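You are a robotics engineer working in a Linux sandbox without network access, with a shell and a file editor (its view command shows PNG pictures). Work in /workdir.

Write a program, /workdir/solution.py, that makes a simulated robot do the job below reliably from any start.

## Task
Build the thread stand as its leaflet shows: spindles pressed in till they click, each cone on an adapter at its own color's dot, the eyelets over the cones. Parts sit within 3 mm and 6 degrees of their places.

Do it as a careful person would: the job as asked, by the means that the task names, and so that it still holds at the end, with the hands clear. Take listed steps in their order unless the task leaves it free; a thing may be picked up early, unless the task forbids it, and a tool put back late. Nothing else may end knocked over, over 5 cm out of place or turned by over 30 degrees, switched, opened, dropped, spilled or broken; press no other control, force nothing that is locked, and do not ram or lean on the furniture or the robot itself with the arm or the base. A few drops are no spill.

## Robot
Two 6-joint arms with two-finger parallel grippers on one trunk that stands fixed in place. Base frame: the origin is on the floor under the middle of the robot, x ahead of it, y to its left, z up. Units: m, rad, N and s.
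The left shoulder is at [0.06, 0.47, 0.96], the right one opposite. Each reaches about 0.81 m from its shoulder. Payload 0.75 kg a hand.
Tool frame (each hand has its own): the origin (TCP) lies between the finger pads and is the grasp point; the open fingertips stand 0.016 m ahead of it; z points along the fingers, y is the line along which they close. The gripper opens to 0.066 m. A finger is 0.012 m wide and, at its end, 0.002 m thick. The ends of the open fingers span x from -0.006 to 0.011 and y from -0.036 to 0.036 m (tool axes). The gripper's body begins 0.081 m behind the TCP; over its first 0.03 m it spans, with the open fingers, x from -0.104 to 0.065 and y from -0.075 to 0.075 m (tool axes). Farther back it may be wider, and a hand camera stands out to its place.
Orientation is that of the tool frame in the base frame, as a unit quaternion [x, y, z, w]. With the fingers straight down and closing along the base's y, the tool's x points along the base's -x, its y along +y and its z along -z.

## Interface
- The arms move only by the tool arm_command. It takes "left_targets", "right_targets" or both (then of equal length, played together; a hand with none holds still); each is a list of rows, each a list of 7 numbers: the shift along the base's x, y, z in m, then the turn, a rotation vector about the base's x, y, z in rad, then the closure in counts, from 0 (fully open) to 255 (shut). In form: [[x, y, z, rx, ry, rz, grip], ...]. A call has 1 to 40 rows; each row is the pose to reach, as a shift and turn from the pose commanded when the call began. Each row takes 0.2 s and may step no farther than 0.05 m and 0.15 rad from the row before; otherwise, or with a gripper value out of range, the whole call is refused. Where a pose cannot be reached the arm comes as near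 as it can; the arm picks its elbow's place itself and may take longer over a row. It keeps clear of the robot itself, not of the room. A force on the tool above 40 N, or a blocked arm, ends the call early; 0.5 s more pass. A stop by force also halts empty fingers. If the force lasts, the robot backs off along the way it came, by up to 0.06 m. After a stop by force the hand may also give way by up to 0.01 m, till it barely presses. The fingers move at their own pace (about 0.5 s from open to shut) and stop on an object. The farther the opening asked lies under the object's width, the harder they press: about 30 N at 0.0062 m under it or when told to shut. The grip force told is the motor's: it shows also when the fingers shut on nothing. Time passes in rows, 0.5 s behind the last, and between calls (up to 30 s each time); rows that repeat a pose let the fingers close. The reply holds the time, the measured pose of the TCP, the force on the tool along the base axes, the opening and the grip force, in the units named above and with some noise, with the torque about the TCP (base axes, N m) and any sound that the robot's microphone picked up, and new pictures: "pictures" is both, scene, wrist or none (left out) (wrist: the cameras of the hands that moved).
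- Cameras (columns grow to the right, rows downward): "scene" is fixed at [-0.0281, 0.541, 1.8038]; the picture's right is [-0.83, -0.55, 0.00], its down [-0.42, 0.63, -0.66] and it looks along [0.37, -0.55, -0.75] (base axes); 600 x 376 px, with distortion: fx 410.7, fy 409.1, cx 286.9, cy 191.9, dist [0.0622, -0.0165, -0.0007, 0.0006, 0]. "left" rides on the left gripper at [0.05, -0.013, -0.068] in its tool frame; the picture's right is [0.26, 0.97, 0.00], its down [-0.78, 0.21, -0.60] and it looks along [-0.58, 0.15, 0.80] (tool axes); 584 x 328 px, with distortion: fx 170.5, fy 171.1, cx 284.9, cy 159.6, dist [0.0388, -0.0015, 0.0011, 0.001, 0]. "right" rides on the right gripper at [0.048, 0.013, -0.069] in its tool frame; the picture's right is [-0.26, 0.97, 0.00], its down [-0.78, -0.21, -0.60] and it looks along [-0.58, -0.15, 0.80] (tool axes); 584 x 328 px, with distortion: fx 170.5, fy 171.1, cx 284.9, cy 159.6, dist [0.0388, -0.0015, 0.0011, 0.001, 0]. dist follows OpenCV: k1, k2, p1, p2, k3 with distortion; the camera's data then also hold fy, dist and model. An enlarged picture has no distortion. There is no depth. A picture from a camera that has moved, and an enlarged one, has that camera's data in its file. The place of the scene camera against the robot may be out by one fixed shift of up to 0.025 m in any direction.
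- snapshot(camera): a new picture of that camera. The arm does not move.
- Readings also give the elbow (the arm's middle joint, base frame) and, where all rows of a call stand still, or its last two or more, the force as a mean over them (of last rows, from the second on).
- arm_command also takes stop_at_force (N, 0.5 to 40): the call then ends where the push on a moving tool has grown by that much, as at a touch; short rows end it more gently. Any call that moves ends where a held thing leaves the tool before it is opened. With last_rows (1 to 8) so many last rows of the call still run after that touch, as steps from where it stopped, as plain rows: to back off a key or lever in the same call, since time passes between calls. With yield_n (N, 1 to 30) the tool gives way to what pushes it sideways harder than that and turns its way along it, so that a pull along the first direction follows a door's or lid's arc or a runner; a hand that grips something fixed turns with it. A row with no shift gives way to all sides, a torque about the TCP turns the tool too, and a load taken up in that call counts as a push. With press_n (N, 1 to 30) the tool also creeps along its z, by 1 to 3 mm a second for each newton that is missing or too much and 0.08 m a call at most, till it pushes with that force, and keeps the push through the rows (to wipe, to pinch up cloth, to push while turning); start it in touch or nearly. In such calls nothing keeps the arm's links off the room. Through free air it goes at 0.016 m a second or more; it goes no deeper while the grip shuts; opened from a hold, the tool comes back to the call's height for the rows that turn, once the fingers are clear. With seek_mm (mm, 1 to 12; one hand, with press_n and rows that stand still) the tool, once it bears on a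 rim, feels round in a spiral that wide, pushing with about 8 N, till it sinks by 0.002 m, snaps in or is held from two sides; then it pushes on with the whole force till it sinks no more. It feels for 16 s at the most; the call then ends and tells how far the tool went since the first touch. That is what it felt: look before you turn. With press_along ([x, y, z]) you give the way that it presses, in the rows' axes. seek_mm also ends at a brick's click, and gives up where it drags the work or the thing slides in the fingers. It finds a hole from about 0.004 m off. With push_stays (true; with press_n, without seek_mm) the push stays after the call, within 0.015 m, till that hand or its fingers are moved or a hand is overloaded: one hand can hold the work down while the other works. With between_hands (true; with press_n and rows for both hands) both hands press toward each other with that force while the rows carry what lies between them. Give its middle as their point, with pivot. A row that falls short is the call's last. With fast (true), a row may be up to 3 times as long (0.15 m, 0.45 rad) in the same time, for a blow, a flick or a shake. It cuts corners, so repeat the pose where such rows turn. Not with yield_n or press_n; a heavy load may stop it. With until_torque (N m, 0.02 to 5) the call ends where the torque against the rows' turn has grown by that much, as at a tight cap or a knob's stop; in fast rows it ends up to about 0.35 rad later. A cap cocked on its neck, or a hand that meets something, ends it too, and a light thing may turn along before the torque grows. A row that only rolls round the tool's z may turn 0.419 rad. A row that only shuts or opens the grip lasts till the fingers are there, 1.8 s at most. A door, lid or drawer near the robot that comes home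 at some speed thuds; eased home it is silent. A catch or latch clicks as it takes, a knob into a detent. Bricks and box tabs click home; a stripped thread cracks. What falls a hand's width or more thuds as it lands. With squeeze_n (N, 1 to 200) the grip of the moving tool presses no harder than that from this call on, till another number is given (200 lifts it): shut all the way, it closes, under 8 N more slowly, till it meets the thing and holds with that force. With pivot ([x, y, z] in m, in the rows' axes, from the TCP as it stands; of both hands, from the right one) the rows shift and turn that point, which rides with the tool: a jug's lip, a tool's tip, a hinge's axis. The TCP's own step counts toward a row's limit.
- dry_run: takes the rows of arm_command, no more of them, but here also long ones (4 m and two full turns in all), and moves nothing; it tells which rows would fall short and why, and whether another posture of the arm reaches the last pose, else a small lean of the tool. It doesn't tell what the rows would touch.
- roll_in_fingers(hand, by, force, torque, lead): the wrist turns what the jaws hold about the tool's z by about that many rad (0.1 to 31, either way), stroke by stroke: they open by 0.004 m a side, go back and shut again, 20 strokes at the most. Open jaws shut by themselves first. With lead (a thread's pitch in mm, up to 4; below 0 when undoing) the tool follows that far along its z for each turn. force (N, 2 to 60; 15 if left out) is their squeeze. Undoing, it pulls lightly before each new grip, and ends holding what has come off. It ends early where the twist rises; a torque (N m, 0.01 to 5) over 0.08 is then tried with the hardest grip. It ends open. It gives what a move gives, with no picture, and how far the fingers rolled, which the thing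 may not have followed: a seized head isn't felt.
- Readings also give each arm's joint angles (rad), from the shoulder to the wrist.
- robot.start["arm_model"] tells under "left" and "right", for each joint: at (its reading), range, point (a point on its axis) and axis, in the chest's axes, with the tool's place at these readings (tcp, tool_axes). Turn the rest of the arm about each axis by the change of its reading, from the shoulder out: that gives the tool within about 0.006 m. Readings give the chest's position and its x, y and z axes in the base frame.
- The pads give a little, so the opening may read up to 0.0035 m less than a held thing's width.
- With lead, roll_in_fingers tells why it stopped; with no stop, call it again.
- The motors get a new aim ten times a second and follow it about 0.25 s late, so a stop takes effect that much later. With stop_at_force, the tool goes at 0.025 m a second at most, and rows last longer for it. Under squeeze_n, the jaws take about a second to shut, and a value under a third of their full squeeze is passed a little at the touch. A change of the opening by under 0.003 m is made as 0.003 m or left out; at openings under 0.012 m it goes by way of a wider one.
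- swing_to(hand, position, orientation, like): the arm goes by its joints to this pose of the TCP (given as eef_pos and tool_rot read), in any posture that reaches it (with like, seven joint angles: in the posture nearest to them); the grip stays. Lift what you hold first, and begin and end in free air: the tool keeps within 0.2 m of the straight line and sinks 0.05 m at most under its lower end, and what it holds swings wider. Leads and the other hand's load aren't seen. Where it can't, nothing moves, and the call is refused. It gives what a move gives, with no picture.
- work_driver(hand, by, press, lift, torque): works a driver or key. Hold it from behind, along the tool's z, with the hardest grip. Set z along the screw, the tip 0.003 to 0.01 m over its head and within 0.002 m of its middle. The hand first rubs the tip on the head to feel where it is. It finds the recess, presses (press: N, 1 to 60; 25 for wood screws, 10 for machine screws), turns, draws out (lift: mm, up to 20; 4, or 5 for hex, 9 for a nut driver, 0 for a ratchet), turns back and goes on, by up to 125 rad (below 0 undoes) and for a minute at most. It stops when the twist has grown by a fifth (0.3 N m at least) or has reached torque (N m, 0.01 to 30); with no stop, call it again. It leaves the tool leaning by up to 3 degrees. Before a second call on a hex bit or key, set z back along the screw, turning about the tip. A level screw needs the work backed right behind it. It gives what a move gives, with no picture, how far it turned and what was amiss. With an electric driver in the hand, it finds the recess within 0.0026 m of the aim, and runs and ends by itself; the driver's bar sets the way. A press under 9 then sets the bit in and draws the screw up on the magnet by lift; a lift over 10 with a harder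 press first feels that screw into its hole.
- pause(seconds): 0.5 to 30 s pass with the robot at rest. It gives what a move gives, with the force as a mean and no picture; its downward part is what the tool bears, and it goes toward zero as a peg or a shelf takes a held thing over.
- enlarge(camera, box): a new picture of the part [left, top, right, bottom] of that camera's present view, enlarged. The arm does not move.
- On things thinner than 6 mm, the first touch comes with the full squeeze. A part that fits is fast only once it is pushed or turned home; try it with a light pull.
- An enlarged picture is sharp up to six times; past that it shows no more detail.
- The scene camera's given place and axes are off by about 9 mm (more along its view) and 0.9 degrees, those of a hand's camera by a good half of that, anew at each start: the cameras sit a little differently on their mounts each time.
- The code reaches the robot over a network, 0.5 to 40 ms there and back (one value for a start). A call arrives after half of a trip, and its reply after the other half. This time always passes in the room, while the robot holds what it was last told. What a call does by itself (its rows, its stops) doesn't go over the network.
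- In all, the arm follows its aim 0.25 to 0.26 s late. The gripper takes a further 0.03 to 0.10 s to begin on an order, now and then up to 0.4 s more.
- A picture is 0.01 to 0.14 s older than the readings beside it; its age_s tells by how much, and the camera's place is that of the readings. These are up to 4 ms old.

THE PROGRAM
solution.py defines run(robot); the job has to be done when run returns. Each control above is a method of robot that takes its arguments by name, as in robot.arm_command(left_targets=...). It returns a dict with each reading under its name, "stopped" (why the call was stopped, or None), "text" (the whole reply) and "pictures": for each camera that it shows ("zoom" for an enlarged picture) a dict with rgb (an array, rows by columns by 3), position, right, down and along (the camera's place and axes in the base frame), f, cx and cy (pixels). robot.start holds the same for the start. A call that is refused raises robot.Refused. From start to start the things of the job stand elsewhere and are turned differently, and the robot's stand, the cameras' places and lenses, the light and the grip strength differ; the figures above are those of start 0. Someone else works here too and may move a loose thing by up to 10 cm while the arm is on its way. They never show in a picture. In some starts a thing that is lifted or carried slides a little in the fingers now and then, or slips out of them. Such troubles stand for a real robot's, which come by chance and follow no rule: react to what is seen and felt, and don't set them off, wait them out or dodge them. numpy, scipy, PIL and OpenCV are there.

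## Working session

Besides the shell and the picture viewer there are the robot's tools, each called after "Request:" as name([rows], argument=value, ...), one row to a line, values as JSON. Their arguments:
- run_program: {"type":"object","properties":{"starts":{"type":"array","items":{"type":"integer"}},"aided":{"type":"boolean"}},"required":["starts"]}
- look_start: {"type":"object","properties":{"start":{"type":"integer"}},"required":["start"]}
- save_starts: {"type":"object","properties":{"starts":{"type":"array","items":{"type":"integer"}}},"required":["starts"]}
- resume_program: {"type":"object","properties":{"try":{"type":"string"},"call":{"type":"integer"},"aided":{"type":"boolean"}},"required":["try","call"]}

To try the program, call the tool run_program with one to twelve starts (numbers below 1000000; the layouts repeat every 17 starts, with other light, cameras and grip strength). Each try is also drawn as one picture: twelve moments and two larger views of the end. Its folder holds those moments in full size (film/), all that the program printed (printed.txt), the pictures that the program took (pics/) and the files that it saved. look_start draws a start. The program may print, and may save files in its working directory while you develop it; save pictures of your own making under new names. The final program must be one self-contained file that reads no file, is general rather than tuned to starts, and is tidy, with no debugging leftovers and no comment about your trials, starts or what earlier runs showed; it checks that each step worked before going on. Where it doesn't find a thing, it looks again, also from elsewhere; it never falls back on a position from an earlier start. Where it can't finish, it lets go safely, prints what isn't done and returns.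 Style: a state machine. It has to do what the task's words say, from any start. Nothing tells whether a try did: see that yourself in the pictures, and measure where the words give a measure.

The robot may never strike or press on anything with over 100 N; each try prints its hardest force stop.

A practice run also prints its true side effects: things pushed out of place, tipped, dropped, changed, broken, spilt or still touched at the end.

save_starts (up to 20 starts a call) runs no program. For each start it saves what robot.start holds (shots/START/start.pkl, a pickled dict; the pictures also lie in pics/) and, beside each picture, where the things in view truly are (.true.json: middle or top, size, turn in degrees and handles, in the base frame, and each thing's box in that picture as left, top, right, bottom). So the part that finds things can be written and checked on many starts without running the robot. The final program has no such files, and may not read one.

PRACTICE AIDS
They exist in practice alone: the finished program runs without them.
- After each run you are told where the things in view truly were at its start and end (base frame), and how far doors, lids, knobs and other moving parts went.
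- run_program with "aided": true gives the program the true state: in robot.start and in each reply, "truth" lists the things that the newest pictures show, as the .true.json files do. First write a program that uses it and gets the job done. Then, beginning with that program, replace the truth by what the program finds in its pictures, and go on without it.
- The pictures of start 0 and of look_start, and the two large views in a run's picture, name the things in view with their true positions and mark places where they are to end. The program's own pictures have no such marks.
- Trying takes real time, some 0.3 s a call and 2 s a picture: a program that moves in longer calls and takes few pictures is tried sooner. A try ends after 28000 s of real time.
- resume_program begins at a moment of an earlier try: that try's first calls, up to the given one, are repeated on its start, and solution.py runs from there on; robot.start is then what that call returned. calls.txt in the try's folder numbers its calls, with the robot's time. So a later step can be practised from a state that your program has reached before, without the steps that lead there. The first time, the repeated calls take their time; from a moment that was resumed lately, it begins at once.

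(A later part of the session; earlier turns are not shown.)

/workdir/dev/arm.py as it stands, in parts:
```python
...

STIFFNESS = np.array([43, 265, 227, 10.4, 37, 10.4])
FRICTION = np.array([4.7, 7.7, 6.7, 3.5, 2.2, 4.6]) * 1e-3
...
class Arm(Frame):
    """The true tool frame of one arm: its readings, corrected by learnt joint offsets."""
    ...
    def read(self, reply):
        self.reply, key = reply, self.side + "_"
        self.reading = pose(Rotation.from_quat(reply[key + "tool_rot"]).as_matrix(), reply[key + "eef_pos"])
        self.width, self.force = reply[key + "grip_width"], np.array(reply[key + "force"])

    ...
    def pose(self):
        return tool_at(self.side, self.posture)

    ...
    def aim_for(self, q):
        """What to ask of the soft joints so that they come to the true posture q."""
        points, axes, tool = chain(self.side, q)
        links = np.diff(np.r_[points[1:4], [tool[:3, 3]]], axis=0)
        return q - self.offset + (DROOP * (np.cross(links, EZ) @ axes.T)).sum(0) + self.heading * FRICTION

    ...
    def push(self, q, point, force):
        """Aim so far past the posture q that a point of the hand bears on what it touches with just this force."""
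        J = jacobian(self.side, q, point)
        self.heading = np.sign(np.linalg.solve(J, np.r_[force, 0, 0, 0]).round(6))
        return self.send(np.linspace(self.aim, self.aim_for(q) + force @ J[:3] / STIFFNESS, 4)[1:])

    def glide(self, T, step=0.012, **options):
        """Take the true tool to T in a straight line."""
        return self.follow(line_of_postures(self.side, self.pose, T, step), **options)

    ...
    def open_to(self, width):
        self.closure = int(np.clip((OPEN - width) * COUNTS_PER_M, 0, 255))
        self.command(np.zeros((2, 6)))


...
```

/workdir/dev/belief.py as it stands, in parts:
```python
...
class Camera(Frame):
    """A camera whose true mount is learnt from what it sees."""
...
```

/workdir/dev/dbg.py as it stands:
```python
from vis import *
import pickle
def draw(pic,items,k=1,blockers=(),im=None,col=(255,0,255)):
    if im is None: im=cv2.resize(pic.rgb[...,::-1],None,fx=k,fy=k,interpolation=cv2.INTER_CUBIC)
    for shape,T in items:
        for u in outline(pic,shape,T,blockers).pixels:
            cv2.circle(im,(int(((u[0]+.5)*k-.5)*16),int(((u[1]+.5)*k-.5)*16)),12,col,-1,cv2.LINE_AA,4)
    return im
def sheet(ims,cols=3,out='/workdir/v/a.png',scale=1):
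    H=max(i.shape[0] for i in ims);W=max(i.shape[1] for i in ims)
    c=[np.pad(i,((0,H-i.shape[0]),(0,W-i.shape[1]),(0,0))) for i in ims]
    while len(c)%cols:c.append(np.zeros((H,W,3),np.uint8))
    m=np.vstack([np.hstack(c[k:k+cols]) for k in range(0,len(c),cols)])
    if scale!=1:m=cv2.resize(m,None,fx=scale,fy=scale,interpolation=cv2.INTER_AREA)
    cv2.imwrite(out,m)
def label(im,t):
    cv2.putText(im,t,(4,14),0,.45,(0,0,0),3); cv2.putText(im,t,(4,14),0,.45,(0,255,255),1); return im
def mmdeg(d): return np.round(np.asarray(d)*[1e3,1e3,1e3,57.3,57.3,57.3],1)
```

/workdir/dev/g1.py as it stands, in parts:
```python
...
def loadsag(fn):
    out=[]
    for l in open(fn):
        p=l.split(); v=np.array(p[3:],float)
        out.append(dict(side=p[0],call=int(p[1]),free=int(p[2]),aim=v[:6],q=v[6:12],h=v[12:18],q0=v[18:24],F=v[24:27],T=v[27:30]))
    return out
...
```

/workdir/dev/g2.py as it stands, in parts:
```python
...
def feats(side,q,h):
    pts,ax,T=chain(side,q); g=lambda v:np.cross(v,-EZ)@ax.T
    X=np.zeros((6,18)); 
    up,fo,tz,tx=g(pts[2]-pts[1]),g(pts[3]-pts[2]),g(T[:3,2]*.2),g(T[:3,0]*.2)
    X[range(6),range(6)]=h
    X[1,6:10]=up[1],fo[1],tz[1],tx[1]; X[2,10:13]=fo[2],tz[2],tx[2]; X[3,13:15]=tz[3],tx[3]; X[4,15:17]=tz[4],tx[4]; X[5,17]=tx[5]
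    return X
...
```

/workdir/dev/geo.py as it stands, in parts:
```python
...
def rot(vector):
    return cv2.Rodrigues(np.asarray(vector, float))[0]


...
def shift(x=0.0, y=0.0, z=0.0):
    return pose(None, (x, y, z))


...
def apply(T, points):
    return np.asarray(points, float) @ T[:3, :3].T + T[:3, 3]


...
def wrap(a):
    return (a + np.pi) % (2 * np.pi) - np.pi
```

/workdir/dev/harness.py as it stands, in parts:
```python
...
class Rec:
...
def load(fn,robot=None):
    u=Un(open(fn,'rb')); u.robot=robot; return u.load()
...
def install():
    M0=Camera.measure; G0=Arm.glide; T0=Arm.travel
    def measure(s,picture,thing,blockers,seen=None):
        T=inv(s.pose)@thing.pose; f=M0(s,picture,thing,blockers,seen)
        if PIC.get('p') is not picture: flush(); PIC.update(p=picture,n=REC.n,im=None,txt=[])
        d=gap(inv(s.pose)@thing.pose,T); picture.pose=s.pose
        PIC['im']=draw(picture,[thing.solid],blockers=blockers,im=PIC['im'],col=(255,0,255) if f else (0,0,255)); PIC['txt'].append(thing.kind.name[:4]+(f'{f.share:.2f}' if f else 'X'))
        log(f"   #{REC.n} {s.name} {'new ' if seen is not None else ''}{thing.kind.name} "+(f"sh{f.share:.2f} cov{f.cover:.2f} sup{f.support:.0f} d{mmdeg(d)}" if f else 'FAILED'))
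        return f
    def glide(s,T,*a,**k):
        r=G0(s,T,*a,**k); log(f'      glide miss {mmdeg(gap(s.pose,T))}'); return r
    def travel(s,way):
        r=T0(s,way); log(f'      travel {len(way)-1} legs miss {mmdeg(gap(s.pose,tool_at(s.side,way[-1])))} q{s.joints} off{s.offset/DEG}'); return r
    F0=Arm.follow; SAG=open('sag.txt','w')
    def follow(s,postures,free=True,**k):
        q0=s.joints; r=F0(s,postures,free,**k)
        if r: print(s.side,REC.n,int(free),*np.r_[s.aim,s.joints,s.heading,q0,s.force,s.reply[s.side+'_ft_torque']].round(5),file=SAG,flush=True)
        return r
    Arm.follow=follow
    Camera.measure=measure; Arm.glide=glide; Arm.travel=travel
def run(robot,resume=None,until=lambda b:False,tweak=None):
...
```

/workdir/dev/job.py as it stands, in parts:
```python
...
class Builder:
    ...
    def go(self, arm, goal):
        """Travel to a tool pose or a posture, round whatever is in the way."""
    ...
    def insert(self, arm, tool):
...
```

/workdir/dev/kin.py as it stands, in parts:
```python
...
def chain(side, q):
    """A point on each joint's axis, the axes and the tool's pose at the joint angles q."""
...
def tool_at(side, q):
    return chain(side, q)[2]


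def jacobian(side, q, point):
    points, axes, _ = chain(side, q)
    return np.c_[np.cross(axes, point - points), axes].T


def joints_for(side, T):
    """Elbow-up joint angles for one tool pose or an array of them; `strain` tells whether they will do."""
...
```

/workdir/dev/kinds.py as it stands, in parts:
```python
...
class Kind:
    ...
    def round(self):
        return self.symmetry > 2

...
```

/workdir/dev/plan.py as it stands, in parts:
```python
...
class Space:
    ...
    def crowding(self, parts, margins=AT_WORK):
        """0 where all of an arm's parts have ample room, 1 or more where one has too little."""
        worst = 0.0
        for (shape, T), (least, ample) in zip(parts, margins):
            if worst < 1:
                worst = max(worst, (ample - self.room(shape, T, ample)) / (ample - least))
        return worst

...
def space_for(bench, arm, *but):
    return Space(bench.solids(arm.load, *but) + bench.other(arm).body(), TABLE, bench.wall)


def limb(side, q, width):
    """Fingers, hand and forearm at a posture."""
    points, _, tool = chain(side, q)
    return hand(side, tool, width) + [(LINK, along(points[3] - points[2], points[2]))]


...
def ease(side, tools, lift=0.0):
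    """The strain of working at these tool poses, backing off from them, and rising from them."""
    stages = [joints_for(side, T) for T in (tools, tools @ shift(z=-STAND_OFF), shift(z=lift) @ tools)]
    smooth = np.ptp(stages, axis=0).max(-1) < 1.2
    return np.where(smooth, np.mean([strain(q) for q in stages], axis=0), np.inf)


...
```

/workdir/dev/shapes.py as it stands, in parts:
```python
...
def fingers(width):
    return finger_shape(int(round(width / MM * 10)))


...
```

View /workdir/v/a.png

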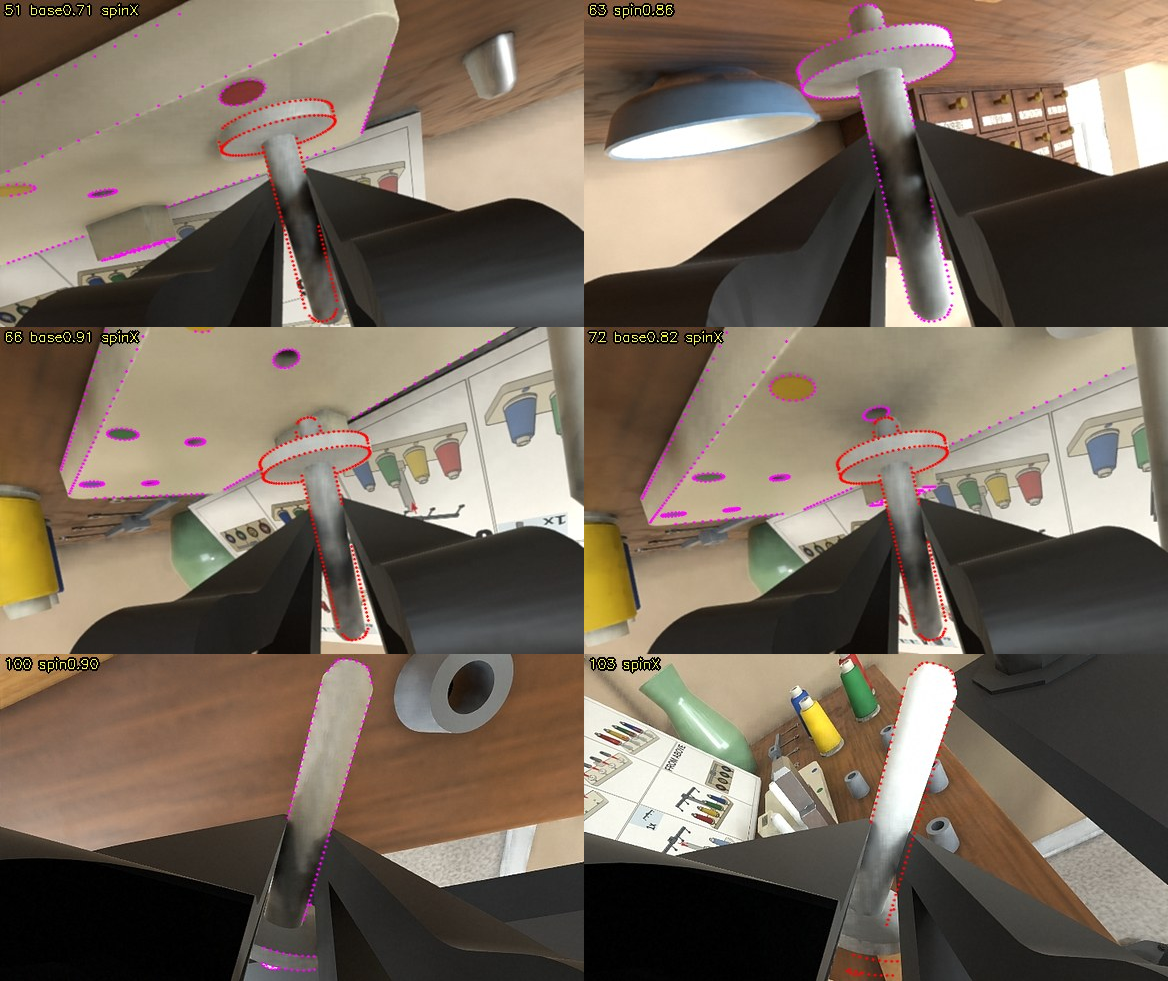

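```bash
cd /workdir/dev && sed -i 's/STIFFNESS = np.array(\[43, 265, 227, 10.4, 37, 10.4\])/STIFFNESS = np.array([60, 265, 227, 22, 37, 10.4])/' arm.py && python - <<'EOF'
s=open('harness.py').read()
old=s[s.index("    F0=Arm.follow;"):s.index("    Camera.measure=measure;")]
s=s.replace(old,'')
s=s.replace("""r'((t|left_\\w+( \\w+)?|right_\\w+( \\w+)?|chest \\w+|truth):|\\w+ joints allow)'""","""r'((t|left_\\w+( \\w+)?|right_\\w+( \\w+)?|chest \\w+|truth|stops so far):|\\w+ joints allow)'""")
open('harness.py','w').write(s)
EOF
grep -n "stops so far" harness.py | cut -c1-80
cat > ../solution.py <<'EOF'
import sys; sys.path.insert(0,'/workdir/dev')
import harness
from harness import *
def run(robot):
    harness.LOG=open('log.txt','w'); harness.install(); R=harness.REC=Rec(robot,21)
    b=load('/workdir/runs/013_start16/st/0021_PICK.pkl',R); bench=b.bench
    for a in bench.arms: a.aim=a.aim_for(a.posture)
    arm=bench.arms[1]; rng=np.random.default_rng(1); out=open('k.txt','w')
    arm.open_to(0); space=space_for(bench,arm); space.floor=-1
    for n in range(9):
        while True:
            P=np.array([rng.uniform(bench.front+.04,.55),rng.uniform(-.68,.1),TABLE]); a=rng.uniform(0,6.28)
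            Rr=rot(np.array([np.cos(a),np.sin(a),0])*rng.uniform(.2,.9))@rot(EZ*rng.uniform(-1.5,1.5))@DOWN
            T=pose(Rr,P)@shift(*-FINGERTIP)
            if ease('right',T[None],.04)[0]>1.5: continue
            parts=limb('right',joints_for('right',T),.004)
            if space.crowding(parts,ON_THE_WAY)<.5 and min(apply(S,s.vertices)[:,2].min() for s,S in parts[1:])>TABLE+.03:
                try: b.go(arm,shift(z=.035)@T); break
                except Setback: pass
        T=shift(z=TABLE-apply(T,fingers(0).vertices)[:,2].min())@T
        arm.glide(shift(z=.008)@T); arm.glide(shift(z=-.004)@T,.004,free=False)
        q=arm.posture; P=apply(arm.pose,FINGERTIP); T0=arm.pose
        for F in (0,7,14,20):
            ok=arm.push(q,P,-EZ*F)
            r=R.arm_command(right_targets=[[0,0,0,0,0,0,arm.closure]]*3,pictures='none'); arm.read(r)
            print(n,F,*np.r_[arm.aim,arm.joints,arm.heading,r['right_mean force'],r['right_ft_torque'],arm.offset].round(5),file=out,flush=True)
            if F==20 or not ok: print(n,F,mmdeg(gap(arm.pose@shift(*FINGERTIP),T0@shift(*FINGERTIP))),r['right_mean force'])
            if not ok: break
        arm.push(arm.posture,P,EZ*0); arm.glide(shift(z=.04)@T)
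EOF
```

```text
23:                snd=[l for l in r['text'].split('\n') if not re.match(r'((t|l
```

Request:
resume_program(try="013_start16", call=21)

```text
start 16: the program ran to its end; ended at 188 s after 118 calls; force stops 0; side effects: none; picture: runs/017_start16/film.png
truly, at the start (base frame, m): thread stand base middle [0.512, -0.216, 0.928], turned -87.0 degrees; cone adapter middle [0.36, -0.062, 0.922], turned -110.0 degrees; red thread cone middle [0.357, -0.533, 0.95], turned 26.0 degrees; cone adapter middle [0.42, -0.224, 0.922], turned -107.0 degrees; yellow thread cone middle [0.444, -0.402, 0.95], turned -109.0 degrees; cone adapter middle [0.336, -0.155, 0.922], turned -41.0 degrees; green thread cone middle [0.365, -0.448, 0.95], turned -97.0 degrees; cone adapter middle [0.355, -0.288, 0.922], turned 52.0 degrees; blue thread cone middle [0.461, -0.5, 0.95], turned -5.0 degrees; flat mast middle [0.417, 0.023, 0.994], turned -85.0 degrees; thread guide bar middle [0.542, -0.519, 0.917], turned -92.0 degrees; cone spindle middle [0.357, 0.224, 0.922], turned -143.0 degrees; cone spindle middle [0.401, 0.192, 0.963], turned -85.0 degrees; cone spindle middle [0.407, 0.135, 0.963], turned -85.0 degrees; cone spindle middle [0.339, -0.015, 0.922], turned 71.0 degrees; thread stand leaflet middle [0.694, -0.24, 1.042], turned -90.0 degrees
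truly, at the end (base frame, m): thread stand base middle [0.512, -0.216, 0.928], turned -87.0 degrees; cone adapter middle [0.36, -0.062, 0.922], turned -110.0 degrees; red thread cone middle [0.357, -0.533, 0.95], turned 26.0 degrees; cone adapter middle [0.42, -0.224, 0.922], turned -107.0 degrees; yellow thread cone middle [0.444, -0.402, 0.95], turned -109.0 degrees; cone adapter middle [0.336, -0.155, 0.922], turned -41.0 degrees; green thread cone middle [0.365, -0.448, 0.95], turned -97.0 degrees; cone adapter middle [0.389, -0.353, 0.922], turned 53.0 degrees; blue thread cone middle [0.461, -0.5, 0.95], turned -5.0 degrees; flat mast middle [0.417, 0.023, 0.994], turned -85.0 degrees; thread guide bar middle [0.542, -0.519, 0.917], turned -92.0 degrees; cone spindle middle [0.357, 0.224, 0.922], turned -143.0 degrees; cone spindle middle [0.401, 0.192, 0.963], turned -85.0 degrees; cone spindle middle [0.407, 0.135, 0.963], turned -85.0 degrees; cone spindle middle [0.339, -0.015, 0.922], turned 71.0 degrees; glue drawer middle [0.465, -0.11, 0.75], slid to 0.0 (shut 0.0, open 0.32)
truly, parts that move: glue drawer slides from 0 (shut) to 320 (open) mm: 0 at the start, 0 to 0 on the way, 0 at the end; spares drawer slides from 0 (shut) to 320 (open) mm: 0 at the start, 0 to 0 on the way, 0 at the end
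0 20 [ 0.1  0.2 -0.1  0.7  0.2 -1. ] [-0.1, -2.8, 27.7]
1 20 [ 0.1 -0.1  0.   0.1 -0.1 -0.4] [4.26, 3.87, 22.62]
2 20 [ 0.3 -0.2 -0.1 -0.  -0.2 -0.1] [-5.15, -3.66, 28.66]
3 20 [ 0.9  2.4 -1.8  1.5 -0.9 -0.8] [-4.08, -4.35, 32.1]
4 20 [ 0.  -0.4 -0.1  0.  -0.1  0.7] [-1.02, 1.02, 30.69]
5 20 [ 0.5 -0.  -0.2 -0.  -0.1  0.3] [-6.04, -5.23, 26.33]
6 20 [ 0.  -0.3 -0.2 -0.3 -0.9  0.6] [2.51, 3.28, 26.94]
7 20 [ 0.1 -0.1 -0.3 -0.4 -1.2  0.9] [-1.42, 0.98, 28.14]
8 20 [-0.2 -0.2  0.  -0.8 -0.6  1.2] [5.01, 6.9, 17.09]
```

```bash
cd /workdir/dev && cat > g3.py <<'EOF'
from kin import *
np.set_printoptions(precision=2,suppress=True,linewidth=200)
D=np.loadtxt('../runs/017_start16/k.txt')
n,F,aim,q,h,W=D[:,0],D[:,1],D[:,2:8],D[:,8:14],D[:,14:20],D[:,20:26]
tau=-np.array([jacobian('right',a,tool_at('right',a)[:3,3]).T@w for a,w in zip(q,W)])
E=aim-q
for k in np.unique(n):
    m=n==k; tau[m]-=tau[m].mean(0); E[m]-=E[m].mean(0)
for j in range(6):
    K=E[:,j]@tau[:,j]/(E[:,j]@E[:,j]); print(j,'K %.1f'%K,'res %.2f'%(tau[:,j]-K*E[:,j]).std(),'sd tau %.2f'%tau[:,j].std(),'sdE %.1f'%(E[:,j].std()*1e3))
for k in np.unique(n): print(W[n==k][:,:3].ravel())
EOF
python g3.py
```

```text
0 K 114.1 res 0.15 sd tau 0.29 sdE 2.1
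1 K 239.5 res 0.74 sd tau 3.78 sdE 15.5
2 K 237.2 res 0.81 sd tau 2.52 sdE 10.1
3 K 49.7 res 0.08 sd tau 0.50 sdE 10.0
4 K 83.8 res 0.28 sd tau 0.82 sdE 9.2
5 K -2.8 res 0.04 sd tau 0.04 sdE 1.8
[-2.5  -2.7   0.15  0.7   0.04 13.37  0.03 -2.61 20.26 -0.1  -2.8  27.7 ]
[-1.91 -2.17  0.64  1.69  2.13 14.25  2.76  2.73 18.48  4.26  3.87 22.62]
[-5.47 -3.36 -0.89 -1.77 -2.03 13.76 -1.87 -2.08 21.18 -5.15 -3.66 28.66]
[ 1.16  0.46  5.55 -1.06 -2.1  16.03 -1.43 -1.95 23.87 -4.08 -4.35 32.1 ]
[-1.18 -0.55  1.83 -1.2  -0.2  13.78 -0.55  0.16 23.29 -1.02  1.02 30.69]
[-1.46 -1.46 -0.68 -2.97 -1.78 10.21 -2.91 -2.57 19.41 -6.04 -5.23 26.33]
[ 1.06  0.73  2.68  3.6   2.57 12.86  3.    3.66 19.04  2.51  3.28 26.94]
[ 4.41  2.89  5.65  2.17  1.62 15.24 -5.71 -2.92 18.87 -1.42  0.98 28.14]
[-0.04  0.06  0.95  3.98  2.65  9.45  5.18  4.63 14.48  5.01  6.9  17.09]
```

```bash
cd /workdir/dev && cat > g4.py <<'EOF'
from g2 import *
import matplotlib; 
EOF
python -c "import matplotlib; print(matplotlib.__version__)"; cat > g4.py <<'EOF'
from g2 import *
rows=[]
for run in ('015_start5','015_start16','015_start2'):
    D=loadsag(f'../runs/{run}/sag.txt')
    for side in ('left','right'):
        d=[x for x in D if x['side']==side]
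        A=np.array([tool_at(side,x['aim']) for x in d]); Q=np.array([x['q'] for x in d]); X=np.array([feats(side,x['q'],x['h']) for x in d])
        def true_aim(p):
            B=A@pose(rot(p[3:6])); B[:,:3,3]+=p[:3]; return joints_for(side,B)
        def res(p): return (wrap(true_aim(p)-Q)-X@p[6:]).ravel()
        s=least_squares(res,np.zeros(24),loss='soft_l1',f_scale=.004)
        E=wrap(true_aim(s.x)-Q)-X[:,:,6:]@s.x[12:]; H=np.array([x['h'] for x in d])
        for k in range(1,57,4):
            rows.append((E[k:k+4],H[k:k+4],np.diff(Q[k:k+4],axis=0),np.diff(true_aim(s.x)[k:k+4],axis=0),Q[k]-d[k]['q0']))
E,H,dQ,dA,big=[np.array([r[i] for r in rows]) for i in range(5)]
print('E*h after travel  mean',(E*H)[:,0].mean(0)*1e3,'sd',(E*H)[:,0].std(0)*1e3)
for k in (1,2,3):
    same=H[:,k]==H[:,k-1]
    for name,m in (('same',same),('rev',~same)):
        if m.sum(0).min()>3:
            f=lambda V,fn:np.array([fn(V[m[:,j],j]) for j in range(6)])*1e3
            print(k,name,m.sum(0),'E*h',f((E*H)[:,k],np.mean),'sd',f((E*H)[:,k],np.std),'| dq',f(dQ[:,k-1]*H[:,k],np.mean),'sd',f(dQ[:,k-1]*H[:,k],np.std),'dA',f(dA[:,k-1]*H[:,k],np.mean))
EOF
python g4.py
```

```text
E*h after travel  mean [4.24 7.6  6.7  4.4  2.36 5.48] sd [3.98 4.96 7.34 5.47 5.15 5.55]
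1 same [43 52 43 35 47 46] E*h [5.29 7.75 5.53 3.28 1.32 4.49] sd [2.88 2.99 5.28 5.97 4.16 5.2 ] | dq [10.81 11.69 14.14 13.14 13.44 12.84] sd [ 3.44  4.21  6.64 10.42  5.46  6.84] dA [12.01 11.61 12.65 11.61 12.17 12.05]
1 rev [41 32 41 49 37 38] E*h [3.74 8.27 7.3  3.37 2.67 5.52] sd [4.96 4.55 5.46 5.99 3.8  4.01] | dq [12.28 11.83  8.06 11.99 13.33  9.02] sd [7.81 7.57 8.5  6.5  4.8  6.97] dA [20.41 27.44 21.78 19.49 18.07 20.26]
2 same [65 60 60 64 61 65] E*h [4.9  7.91 6.91 3.32 2.59 3.51] sd [3.44 3.93 4.61 5.24 3.4  4.86] | dq [11.59 11.78 12.1  12.49 11.   13.5 ] sd [5.37 4.19 5.99 9.8  4.44 6.19] dA [11.8  11.66 12.53 12.23 11.93 12.04]
2 rev [19 24 24 20 23 19] E*h [4.81 7.31 7.29 3.11 1.7  3.63] sd [3.35 4.2  4.2  5.38 3.3  4.89] | dq [11.01 11.71  8.84 14.45 13.93 11.18] sd [4.85 7.44 8.11 8.63 5.82 8.27] dA [19.81 27.03 22.34 20.01 18.18 19.72]
3 rev [84 84 84 84 84 84] E*h [5.12 7.91 6.1  3.17 1.61 4.08] sd [3.73 4.07 5.48 4.3  4.8  4.03] | dq [ 9.89 11.81  9.   13.65 14.05 12.42] sd [4.79 6.77 7.33 7.07 5.73 7.33] dA [19.88 27.21 22.07 20.15 18.03 20.04]Traceback (most recent call last):
  File "<string>", line 1, in <module>
    import matplotlib; print(matplotlib.__version__)
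    ^^^^^^^^^^^^^^^^^
ModuleNotFoundError: No module named 'matplotlib'
```

```bash
cd /workdir/dev && cat >> g4.py <<'EOF'
print()
fr=np.array([4.7, 7.7, 6.7, 3.5, 2.2, 4.6])*1e-3
r=(E-H*fr)
print('corr across joints\n',np.corrcoef(r.reshape(-1,6).T))
print('autocorr lag1',[round(np.corrcoef(r[:,:-1,j].ravel(),r[:,1:,j].ravel())[0,1],2) for j in range(6)])
for j in (0,1,2,3):
    print(j,np.histogram((E*H)[:,1:,j]*1e3,bins=np.arange(-10,22,2))[0])
for k in range(12): print(np.round(E[k,:,1]*1e3,1),H[k,:,1],np.round(dQ[k,:,1]*1e3,1),'|',np.round(E[k,:,2]*1e3,1),H[k,:,2],np.round(dQ[k,:,2]*1e3,1))
EOF
python g4.py | tail -26; sed -n 1,14p ../runs/015_start16/log.txt | cut -c1-200
```

```text
3 rev [84 84 84 84 84 84] E*h [5.12 7.91 6.1  3.17 1.61 4.08] sd [3.73 4.07 5.48 4.3  4.8  4.03] | dq [ 9.89 11.81  9.   13.65 14.05 12.42] sd [4.79 6.77 7.33 7.07 5.73 7.33] dA [19.88 27.21 22.07 20.15 18.03 20.04]

corr across joints
 [[ 1.    0.1  -0.01 -0.61 -0.    0.39]
 [ 0.1   1.   -0.62 -0.06  0.4   0.  ]
 [-0.01 -0.62  1.   -0.01 -0.61  0.02]
 [-0.61 -0.06 -0.01  1.   -0.02 -0.69]
 [-0.    0.4  -0.61 -0.02  1.   -0.  ]
 [ 0.39  0.    0.02 -0.69 -0.    1.  ]]
autocorr lag1 [np.float64(0.19), np.float64(-0.04), np.float64(0.21), np.float64(0.02), np.float64(0.2), np.float64(0.01)]
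0 [ 2  0  3  4  5 22 56 65 53 30  8  1  1  0  0]
1 [ 0  0  0  3  3  6 25 38 56 58 28 17 10  7  0]
2 [ 0  6  1  9 13 12 23 40 43 49 26 18  4  4  0]
3 [ 3  6  4 11 34 36 46 42 32 13 12  4  1  1  1]
[ 6.4  8.3  6.4 -3.2] [ 1.  1.  1. -1.] [  9.2  13.3 -17.1] | [ -7.3  10.6  10.9 -12.2] [-1.  1.  1. -1.] [ 4.1 12.6  0.5]
[ 19.1   8.5   9.7 -15.4] [ 1.  1.  1. -1.] [21.4 10.1 -0.7] | [-24.9   9.4   8.2   2.5] [-1.  1.  1. -1.] [-10.1  15.4 -19.7]
[-4.9  9.7  0.2  0.3] [-1.  1. -1.  1.] [ 11.6 -15.3  24.8] | [  3.6   7.8 -11.2   7.8] [ 1.  1. -1.  1.] [11.1 -8.5  9. ]
[-8.5 -7.4 -9.1  5.3] [ 1. -1. -1.  1.] [-28.   -9.6  12.2] | [ 9.9 -7.1 -5.9 13.2] [ 1. -1. -1.  1.] [ -6.1 -14.2   3.9]
[-10.1 -10.1  -8.7   5.5] [-1. -1. -1.  1.] [-11.2 -12.6  12. ] | [ 2.7 -6.3  0.1  8.8] [-1. -1. -1.  1.] [ -5.3 -20.1  15.5]
[-5.8  8.   2.5  2. ] [-1.  1.  1. -1.] [ 14.4  18.1 -28.5] | [ -5.4 -11.5  -5.1  -2.4] [-1. -1. -1.  1.] [ -6.2 -19.8  20.3]
[ 11.   12.3 -10.7   8.5] [ 1.  1. -1.  1.] [11.1 -4.   7.6] | [  9.6  -8.5 -16.6  10.5] [ 1. -1. -1.  1.] [-2.8 -5.8 -4.1]
[-8.7 -7.8  2.2 -6.4] [-1. -1.  1. -1.] [-12.4  16.2 -17.6] | [-2.  -5.1  0.3 -7.2] [-1. -1.  1. -1.] [-10.3  19.3 -17.3]
[-9.2  4.5  9.9 -9.1] [-1.  1.  1. -1.] [13.2  5.9 -7.5] | [15.7  9.6  1.7 -4.5] [ 1.  1.  1. -1.] [ 19.9  20.9 -16.8]
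[ 5.9  8.4 10.9 -8.7] [ 1.  1.  1. -1.] [ 9.8  7.8 -5.9] | [-4.1 -7.9  0.3 -7.8] [-1. -1.  1. -1.] [ -8.9  17.  -18.3]
[ -7.5   9.1   7.8 -10.7] [-1.  1.  1. -1.] [11.7 11.9 -7.5] | [  0.5 -13.    8.  -10. ] [ 1. -1.  1. -1.] [-8.   2.7 -6.6]
[  8.2   7.3  11.8 -17.3] [ 1.  1.  1. -1.] [11.6  6.6  3.2] | [-6.2  0.2  2.1  1.2] [-1.  1.  1. -1.] [ 16.8  11.5 -23.1]
#1 l 4 rows g0  F[ 2.5 -0.6  4. ] w65.9  
      travel 1 legs miss [-0.7 -1.3  0.1 -0.4 -0.4 -0.4] q[-0.3  -0.63  1.75 -0.    1.84  0.  ] off[0. 0. 0. 0. 0. 0.]
#2 l 12 rows g0  F[-4.2  4.2 -2.7] w65.9  
      travel 1 legs miss [ 2.1 -2.3 -7.8  0.9  1.1 -0.2] q[-0.66  0.3   1.26  1.08  1.73 -0.6 ] off[0. 0. 0. 0. 0. 0.]
#3 l 3 rows g0  F[-1.7  0.4  0.2] w65.9  
#4 l 3 rows g0  F[-0.2  0.   1.5] w65.9  
#5 l 3 rows g0  F[ 0.3  0.1 -2.3] w65.9  
#6 l 20 rows g0  F[-0.7 -0.7 -2.7] w65.9  
#7 l 5 rows g0  F[ 0.2  1.1 -3.7] w65.9  
      travel 1 legs miss [-5.7  5.   9.  -0.9 -0.4  1.1] q[-0.49 -0.48  1.13 -0.13  0.69 -0.97] off[0. 0. 0. 0. 0. 0.]
#8 l 3 rows g0  F[-0.4  0.1  3.7] w65.9  
#9 l 3 rows g0  F[0.  0.6 0.3] w65.9  
#10 l 3 rows g0  F[ 0.1  0.2 -2.9] w65.9  
#11 l 20 rows g0  F[ 0.  -0.3  1.9] w65.9  
```

```bash
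cd /workdir/dev && cat > g5.py <<'EOF'
from g2 import *
R=[];JJ=[]
for run in ('015_start5','015_start16','015_start2'):
    D=loadsag(f'../runs/{run}/sag.txt')
    for side in ('left','right'):
        d=[x for x in D if x['side']==side]
        A=np.array([tool_at(side,x['aim']) for x in d]); Q=np.array([x['q'] for x in d]); X=np.array([feats(side,x['q'],x['h']) for x in d])
        J=np.array([jacobian(side,q,tool_at(side,q)[:3,3]) for q in Q]); W=np.array([1,1,1,.25,.25,.25])
        def true_aim(p):
            B=A@pose(rot(p[3:6])); B[:,:3,3]+=p[:3]; return joints_for(side,B)
        def res(p): return (np.einsum('nij,nj->ni',J,wrap(true_aim(p)-Q)-X@p[6:])*W).ravel()
        s=least_squares(res,np.zeros(24),loss='soft_l1',f_scale=.001); r=res(s.x).reshape(-1,6)/W
        print(run,side,'off',s.x[:3]*1e3,'fric',s.x[6:12]*1e3,'grav',s.x[12:]*1e3)
        k=np.arange(1,57).reshape(-1,4)
        print('   travel',r[k[:,0]].std(0)*1e3,'small',r[k[:,1:].ravel()].std(0)*1e3,'diff',np.diff(r[k],axis=1).reshape(-1,6).std(0)*1e3)
EOF
python g5.py; python - <<'EOF'
import pickle,sys
sys.path.insert(0,'/workdir/dev')
from kin import *
import glob
np.set_printoptions(precision=2,suppress=True,linewidth=200)
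for f in sorted(glob.glob('/workdir/shots/*/start.pkl'))[:6]:
    s=pickle.load(open(f,'rb'))
    for side in ('left','right'):
        T=pose(Rotation.from_quat(s[side+'_tool_rot']).as_matrix(),s[side+'_eef_pos']); j=np.array(s[side+'_joint angles'])
        print(f[-20:],(joints_for(side,T)-np.delete(j,2))*1e3,j)
EOF
```

```text
015_start5 left off [-1.21  2.16  9.46] fric [6.25 6.98 7.93 2.79 1.94 4.05] grav [-51.71 -42.62  -8.01 -25.76 -26.71  -8.82  19.58 -46.65  -9.31 -28.06 -17.07   4.81]
   travel [0.91 1.07 1.53 3.95 3.48 2.73] small [1.32 0.78 1.58 2.99 3.81 2.09] diff [1.9  1.32 2.58 5.1  5.47 3.24]
015_start5 right off [-1.04 -1.04  5.93] fric [4.8  6.92 7.88 2.11 2.42 3.84] grav [-50.66 -38.55  -5.37   0.26 -17.91 -39.24   0.72 -47.05  -7.75 -23.97  -0.     9.83]
   travel [0.96 0.69 1.   3.65 2.02 4.32] small [1.01 1.01 1.16 3.25 3.22 3.29] diff [1.77 1.57 1.77 5.23 4.65 4.82]
015_start16 left off [-0.9   0.73  3.88] fric [4.05 7.87 5.98 1.88 1.77 4.02] grav [-52.95 -44.2   -5.83  -1.88 -19.65 -19.14   7.25 -41.93  -0.5  -28.    -7.83  -2.83]
   travel [1.28 1.17 1.   3.81 3.54 4.  ] small [0.98 0.94 1.54 3.19 3.6  2.83] diff [1.44 1.39 2.07 4.85 5.57 3.97]
015_start16 right off [ 0.15 -0.13  4.91] fric [4.99 7.85 8.57 2.76 1.94 4.51] grav [-58.81 -23.35 -25.28  -0.53 -45.5    1.95 -10.02 -43.29  -1.73 -31.11  -6.75  -0.38]
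   travel [1.34 1.77 1.28 3.02 3.44 5.86] small [1.18 0.89 1.11 3.18 2.94 2.99] diff [1.68 1.44 1.69 5.03 4.05 4.63]
015_start2 left off [-0.57 -0.15  6.13] fric [4.85 8.76 5.8  3.24 2.33 4.23] grav [-51.41 -37.78 -13.11  -8.68 -24.48 -19.26  13.89 -51.07   9.5  -19.27  -5.13   8.16]
   travel [1.2  0.77 1.38 3.48 5.2  2.3 ] small [1.53 0.69 1.17 3.08 3.64 1.98] diff [2.43 0.98 1.58 4.64 5.91 3.05]
015_start2 right off [-1.48 -0.76  5.68] fric [5.69 7.14 6.27 3.11 0.67 4.08] grav [-51.16 -39.3  -11.91  -0.36 -23.24 -24.69  -9.75 -38.35   4.82 -32.74  -2.39  -2.05]
   travel [1.4  1.11 1.77 4.45 5.28 3.29] small [1.4  1.09 1.55 3.85 3.42 3.06] diff [1.95 1.44 2.22 5.39 5.6  4.31]
ir/shots/0/start.pkl [-0.42 -0.25 -0.17  0.01  0.01  3.58] [ 0.   -0.33  0.    1.59  0.    1.9  -0.  ]
ir/shots/0/start.pkl [-0.17 -0.25  1.12 -0.53 -1.53  0.28] [0.86 0.02 0.   1.24 0.   1.9  0.85]
ir/shots/1/start.pkl [-2119.38     0.49     0.97     1.18    -1.53 -2111.94] [1.06 0.4  0.   0.79 0.   1.97 1.06]
ir/shots/1/start.pkl [-0.25  0.22  0.9  -1.17 -0.56  1.45] [0.87 0.13 0.   1.19 0.   1.84 0.87]
r/shots/10/start.pkl [-6.34 -0.15  0.25  4.14 -0.51 12.39] [ 0.   -0.33  0.    1.56 -0.    1.93 -0.01]
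r/shots/10/start.pkl [ 0.29 -1.92  0.86  0.13 -1.14 -0.66] [ 0.63 -0.18  0.    1.41  0.    1.93  0.63]
r/shots/11/start.pkl [-2144.82     0.28     0.72     1.99     0.69 -2137.89] [1.07 0.55 0.   0.55 0.   2.07 1.07]
r/shots/11/start.pkl [-0.5   0.55  1.   -0.47  0.62 -1.17] [ 0.85 -0.04  0.    1.41  0.    1.8   0.85]
r/shots/12/start.pkl [ 9.7   0.67  0.66  0.1  -0.74 11.72] [-0.01 -0.05  0.    1.43  0.    1.78 -0.01]
r/shots/12/start.pkl [ 0.22 -2.11  2.12  0.49 -2.23  1.32] [ 0.65 -0.1   0.    1.47  0.    1.79  0.65]
r/shots/13/start.pkl [-4.34 -0.23  1.02  3.97 -1.19 -6.95] [ 0.   -0.05  0.    1.43 -0.    1.78  0.  ]
r/shots/13/start.pkl [ 1.52 -1.26  2.19 -1.02 -0.93  1.31] [ 0.65 -0.08  0.    1.45  0.    1.79  0.65]
```

```bash
cd /workdir && grep -E "miss" runs/017_start16/log.txt | cut -c1-130 | awk 'NR%4!=3'
```

```text
      travel 1 legs miss [-2.5 -0.1  3.  -0.   0.1 -0.1] q[ 0.78  0.19  1.69 -0.28  1.38  0.19] off[-0.22 -0.04 -0.09 -0.24 -0.72 
      glide miss [ 2.3  0.1 -0.3  0.  -0.  -0. ]
      glide miss [-3.4  0.1 -4.3 -0.2  0.7 -0.2]
      travel 1 legs miss [ 2.3  2.3  3.5 -0.6 -0.1  0.1] q[ 0.86  0.47  1.25 -0.14  1.28  1.89] off[-0.22 -0.04 -0.09 -0.24 -0.72 
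      glide miss [ 1.1  0.2  2.7  0.5 -0.1 -0.1]
      glide miss [-1.5 -2.3 -9.9 -0.9  0.4 -0.5]
      travel 2 legs miss [ 1.4 -0.5  7.1  1.   0.1  0. ] q[0.45 0.42 1.34 0.02 1.71 0.44] off[-0.22 -0.04 -0.09 -0.24 -0.72  0.86]
      glide miss [-0.8 -0.4  0.5 -0.2  0.1  0. ]
      glide miss [-1.5  1.  -4.  -0.3  0.8  0.1]
      travel 1 legs miss [ 5.1  1.9  1.6 -0.2 -0.5  0.3] q[ 0.44  0.25  1.69 -0.28  1.7   0.9 ] off[-0.22 -0.04 -0.09 -0.24 -0.72 
      glide miss [-2.5 -1.6  2.6 -0.3 -0.2 -0.3]
      glide miss [-0.2 -0.8 -3.7 -0.1  0.4  0.1]
      travel 2 legs miss [ 0.1  0.7  5.8  0.5 -0.5 -0.2] q[0.65 0.23 1.6  0.15 1.45 0.98] off[-0.22 -0.04 -0.09 -0.24 -0.72  0.86]
      glide miss [-0.5  1.2 -1.4  0.2 -0.3 -0.1]
      glide miss [-1.4 -2.6 -5.7 -0.6  0.6  0.3]
      travel 1 legs miss [ 1.2 -0.   3.3  0.1  0.1 -0.3] q[ 0.71  0.54  1.16  0.08  1.8  -0.34] off[-0.22 -0.04 -0.09 -0.24 -0.72 
      glide miss [ 0.7  0.2  1.3  0.3 -0.2  0.3]
      glide miss [-0.5  0.5 -5.3 -0.5  0.9  0.4]
      travel 1 legs miss [-0.   1.1  1.7  0.4  0.1 -0.6] q[ 0.53  0.13  1.77  0.29  1.25 -0.98] off[-0.22 -0.04 -0.09 -0.24 -0.72 
      glide miss [ 0.9  0.8  4.3  0.4 -0.6  0.1]
      glide miss [-4.6 -2.7 -3.1 -0.4  0.6  0.1]
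      travel 1 legs miss [ 2.9 -0.4  2.  -0.3 -0.   0.4] q[0.63 0.53 1.18 0.24 1.69 1.29] off[-0.22 -0.04 -0.09 -0.24 -0.72  0.86]
      glide miss [ 1.1  2.5  1.9  0.1  0.1 -0.3]
      glide miss [-2.5 -1.3 -6.4 -0.1  0.3  0.1]
      travel 2 legs miss [ 2.2  1.1  5.2  0.3 -0.4 -0.4] q[ 0.35 -0.02  2.03  0.54  0.77  0.25] off[-0.22 -0.04 -0.09 -0.24 -0.72 
      glide miss [-0.4  0.7 -0.6 -0.1 -0.   0.3]
      glide miss [-0.8 -0.8 -3.6 -0.3  0.6  0. ]
```

```bash
cd /workdir/dev && cat > g6.py <<'EOF'
from g1 import *
from scipy.optimize import least_squares
def feats(side,q,h,big):
    pts,ax,T=chain(side,q); L=np.cross(np.diff(np.r_[pts[1:4],[T[:3,3]]],axis=0),EZ)@ax.T
    X=np.zeros((6,24)); X[range(6),range(6)]=h
    X[1,6:9]=L[:,1]; X[2,9:11]=L[1:,2]; X[3,11]=L[2,3]; X[4,12]=L[2,4]
    X[1,13]=h[1]*abs(L[:,1]@(.05,.035,.014))*50; X[2,14]=h[2]*abs(L[1:,2]@(.03,.016))*80; X[4,15]=h[4]*abs(L[2,4])*5
    X[range(6),range(16,22)]=h*big
    return X
data=[]
for run in ('015_start5','015_start16','015_start2'):
    D=loadsag(f'../runs/{run}/sag.txt')
    for side in ('left','right'):
        d=[x for x in D if x['side']==side]
        data.append((side,np.array([tool_at(side,x['aim']) for x in d]),np.array([x['q'] for x in d]),np.array([feats(side,x['q'],x['h'],np.abs(x['q']-x['q0']).max()>.1) for x in d]),np.array([jacobian(side,x['q'],tool_at(side,x['q'])[:3,3]) for x in d])))
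W=np.array([1,1,1,.3,.3,.3])
def res(p):
    out=[]
    for k,(side,A,Q,X,J) in enumerate(data):
        o=p[24+6*k:30+6*k]; B=A@pose(rot(o[3:])); B[:,:3,3]+=o[:3]
        out.append(np.einsum('nij,nj->ni',J,wrap(joints_for(side,B)-Q)-X@p[:24])*W)
    return np.concatenate(out).ravel()
s=least_squares(res,np.zeros(60),loss='soft_l1',f_scale=.001); p=s.x*1e3
print('fric',p[:6],'\ngrav',p[6:13],'\nload fric',p[13:16],'\nbig',p[16:22],(res(s.x).reshape(-1,6)/W).std(0)*1e3)
EOF
python g6.py
```

```text
fric [5.38 1.73 2.55 2.37 0.81 3.65] 
grav [52.34 37.21 11.32 28.82 16.77 42.93 26.49] 
load fric [10.36  5.99  1.66] 
big [-0.91 -0.16  0.29  1.34  0.6   1.59] [0.94 0.86 1.16 3.18 3.26 3.25]
```

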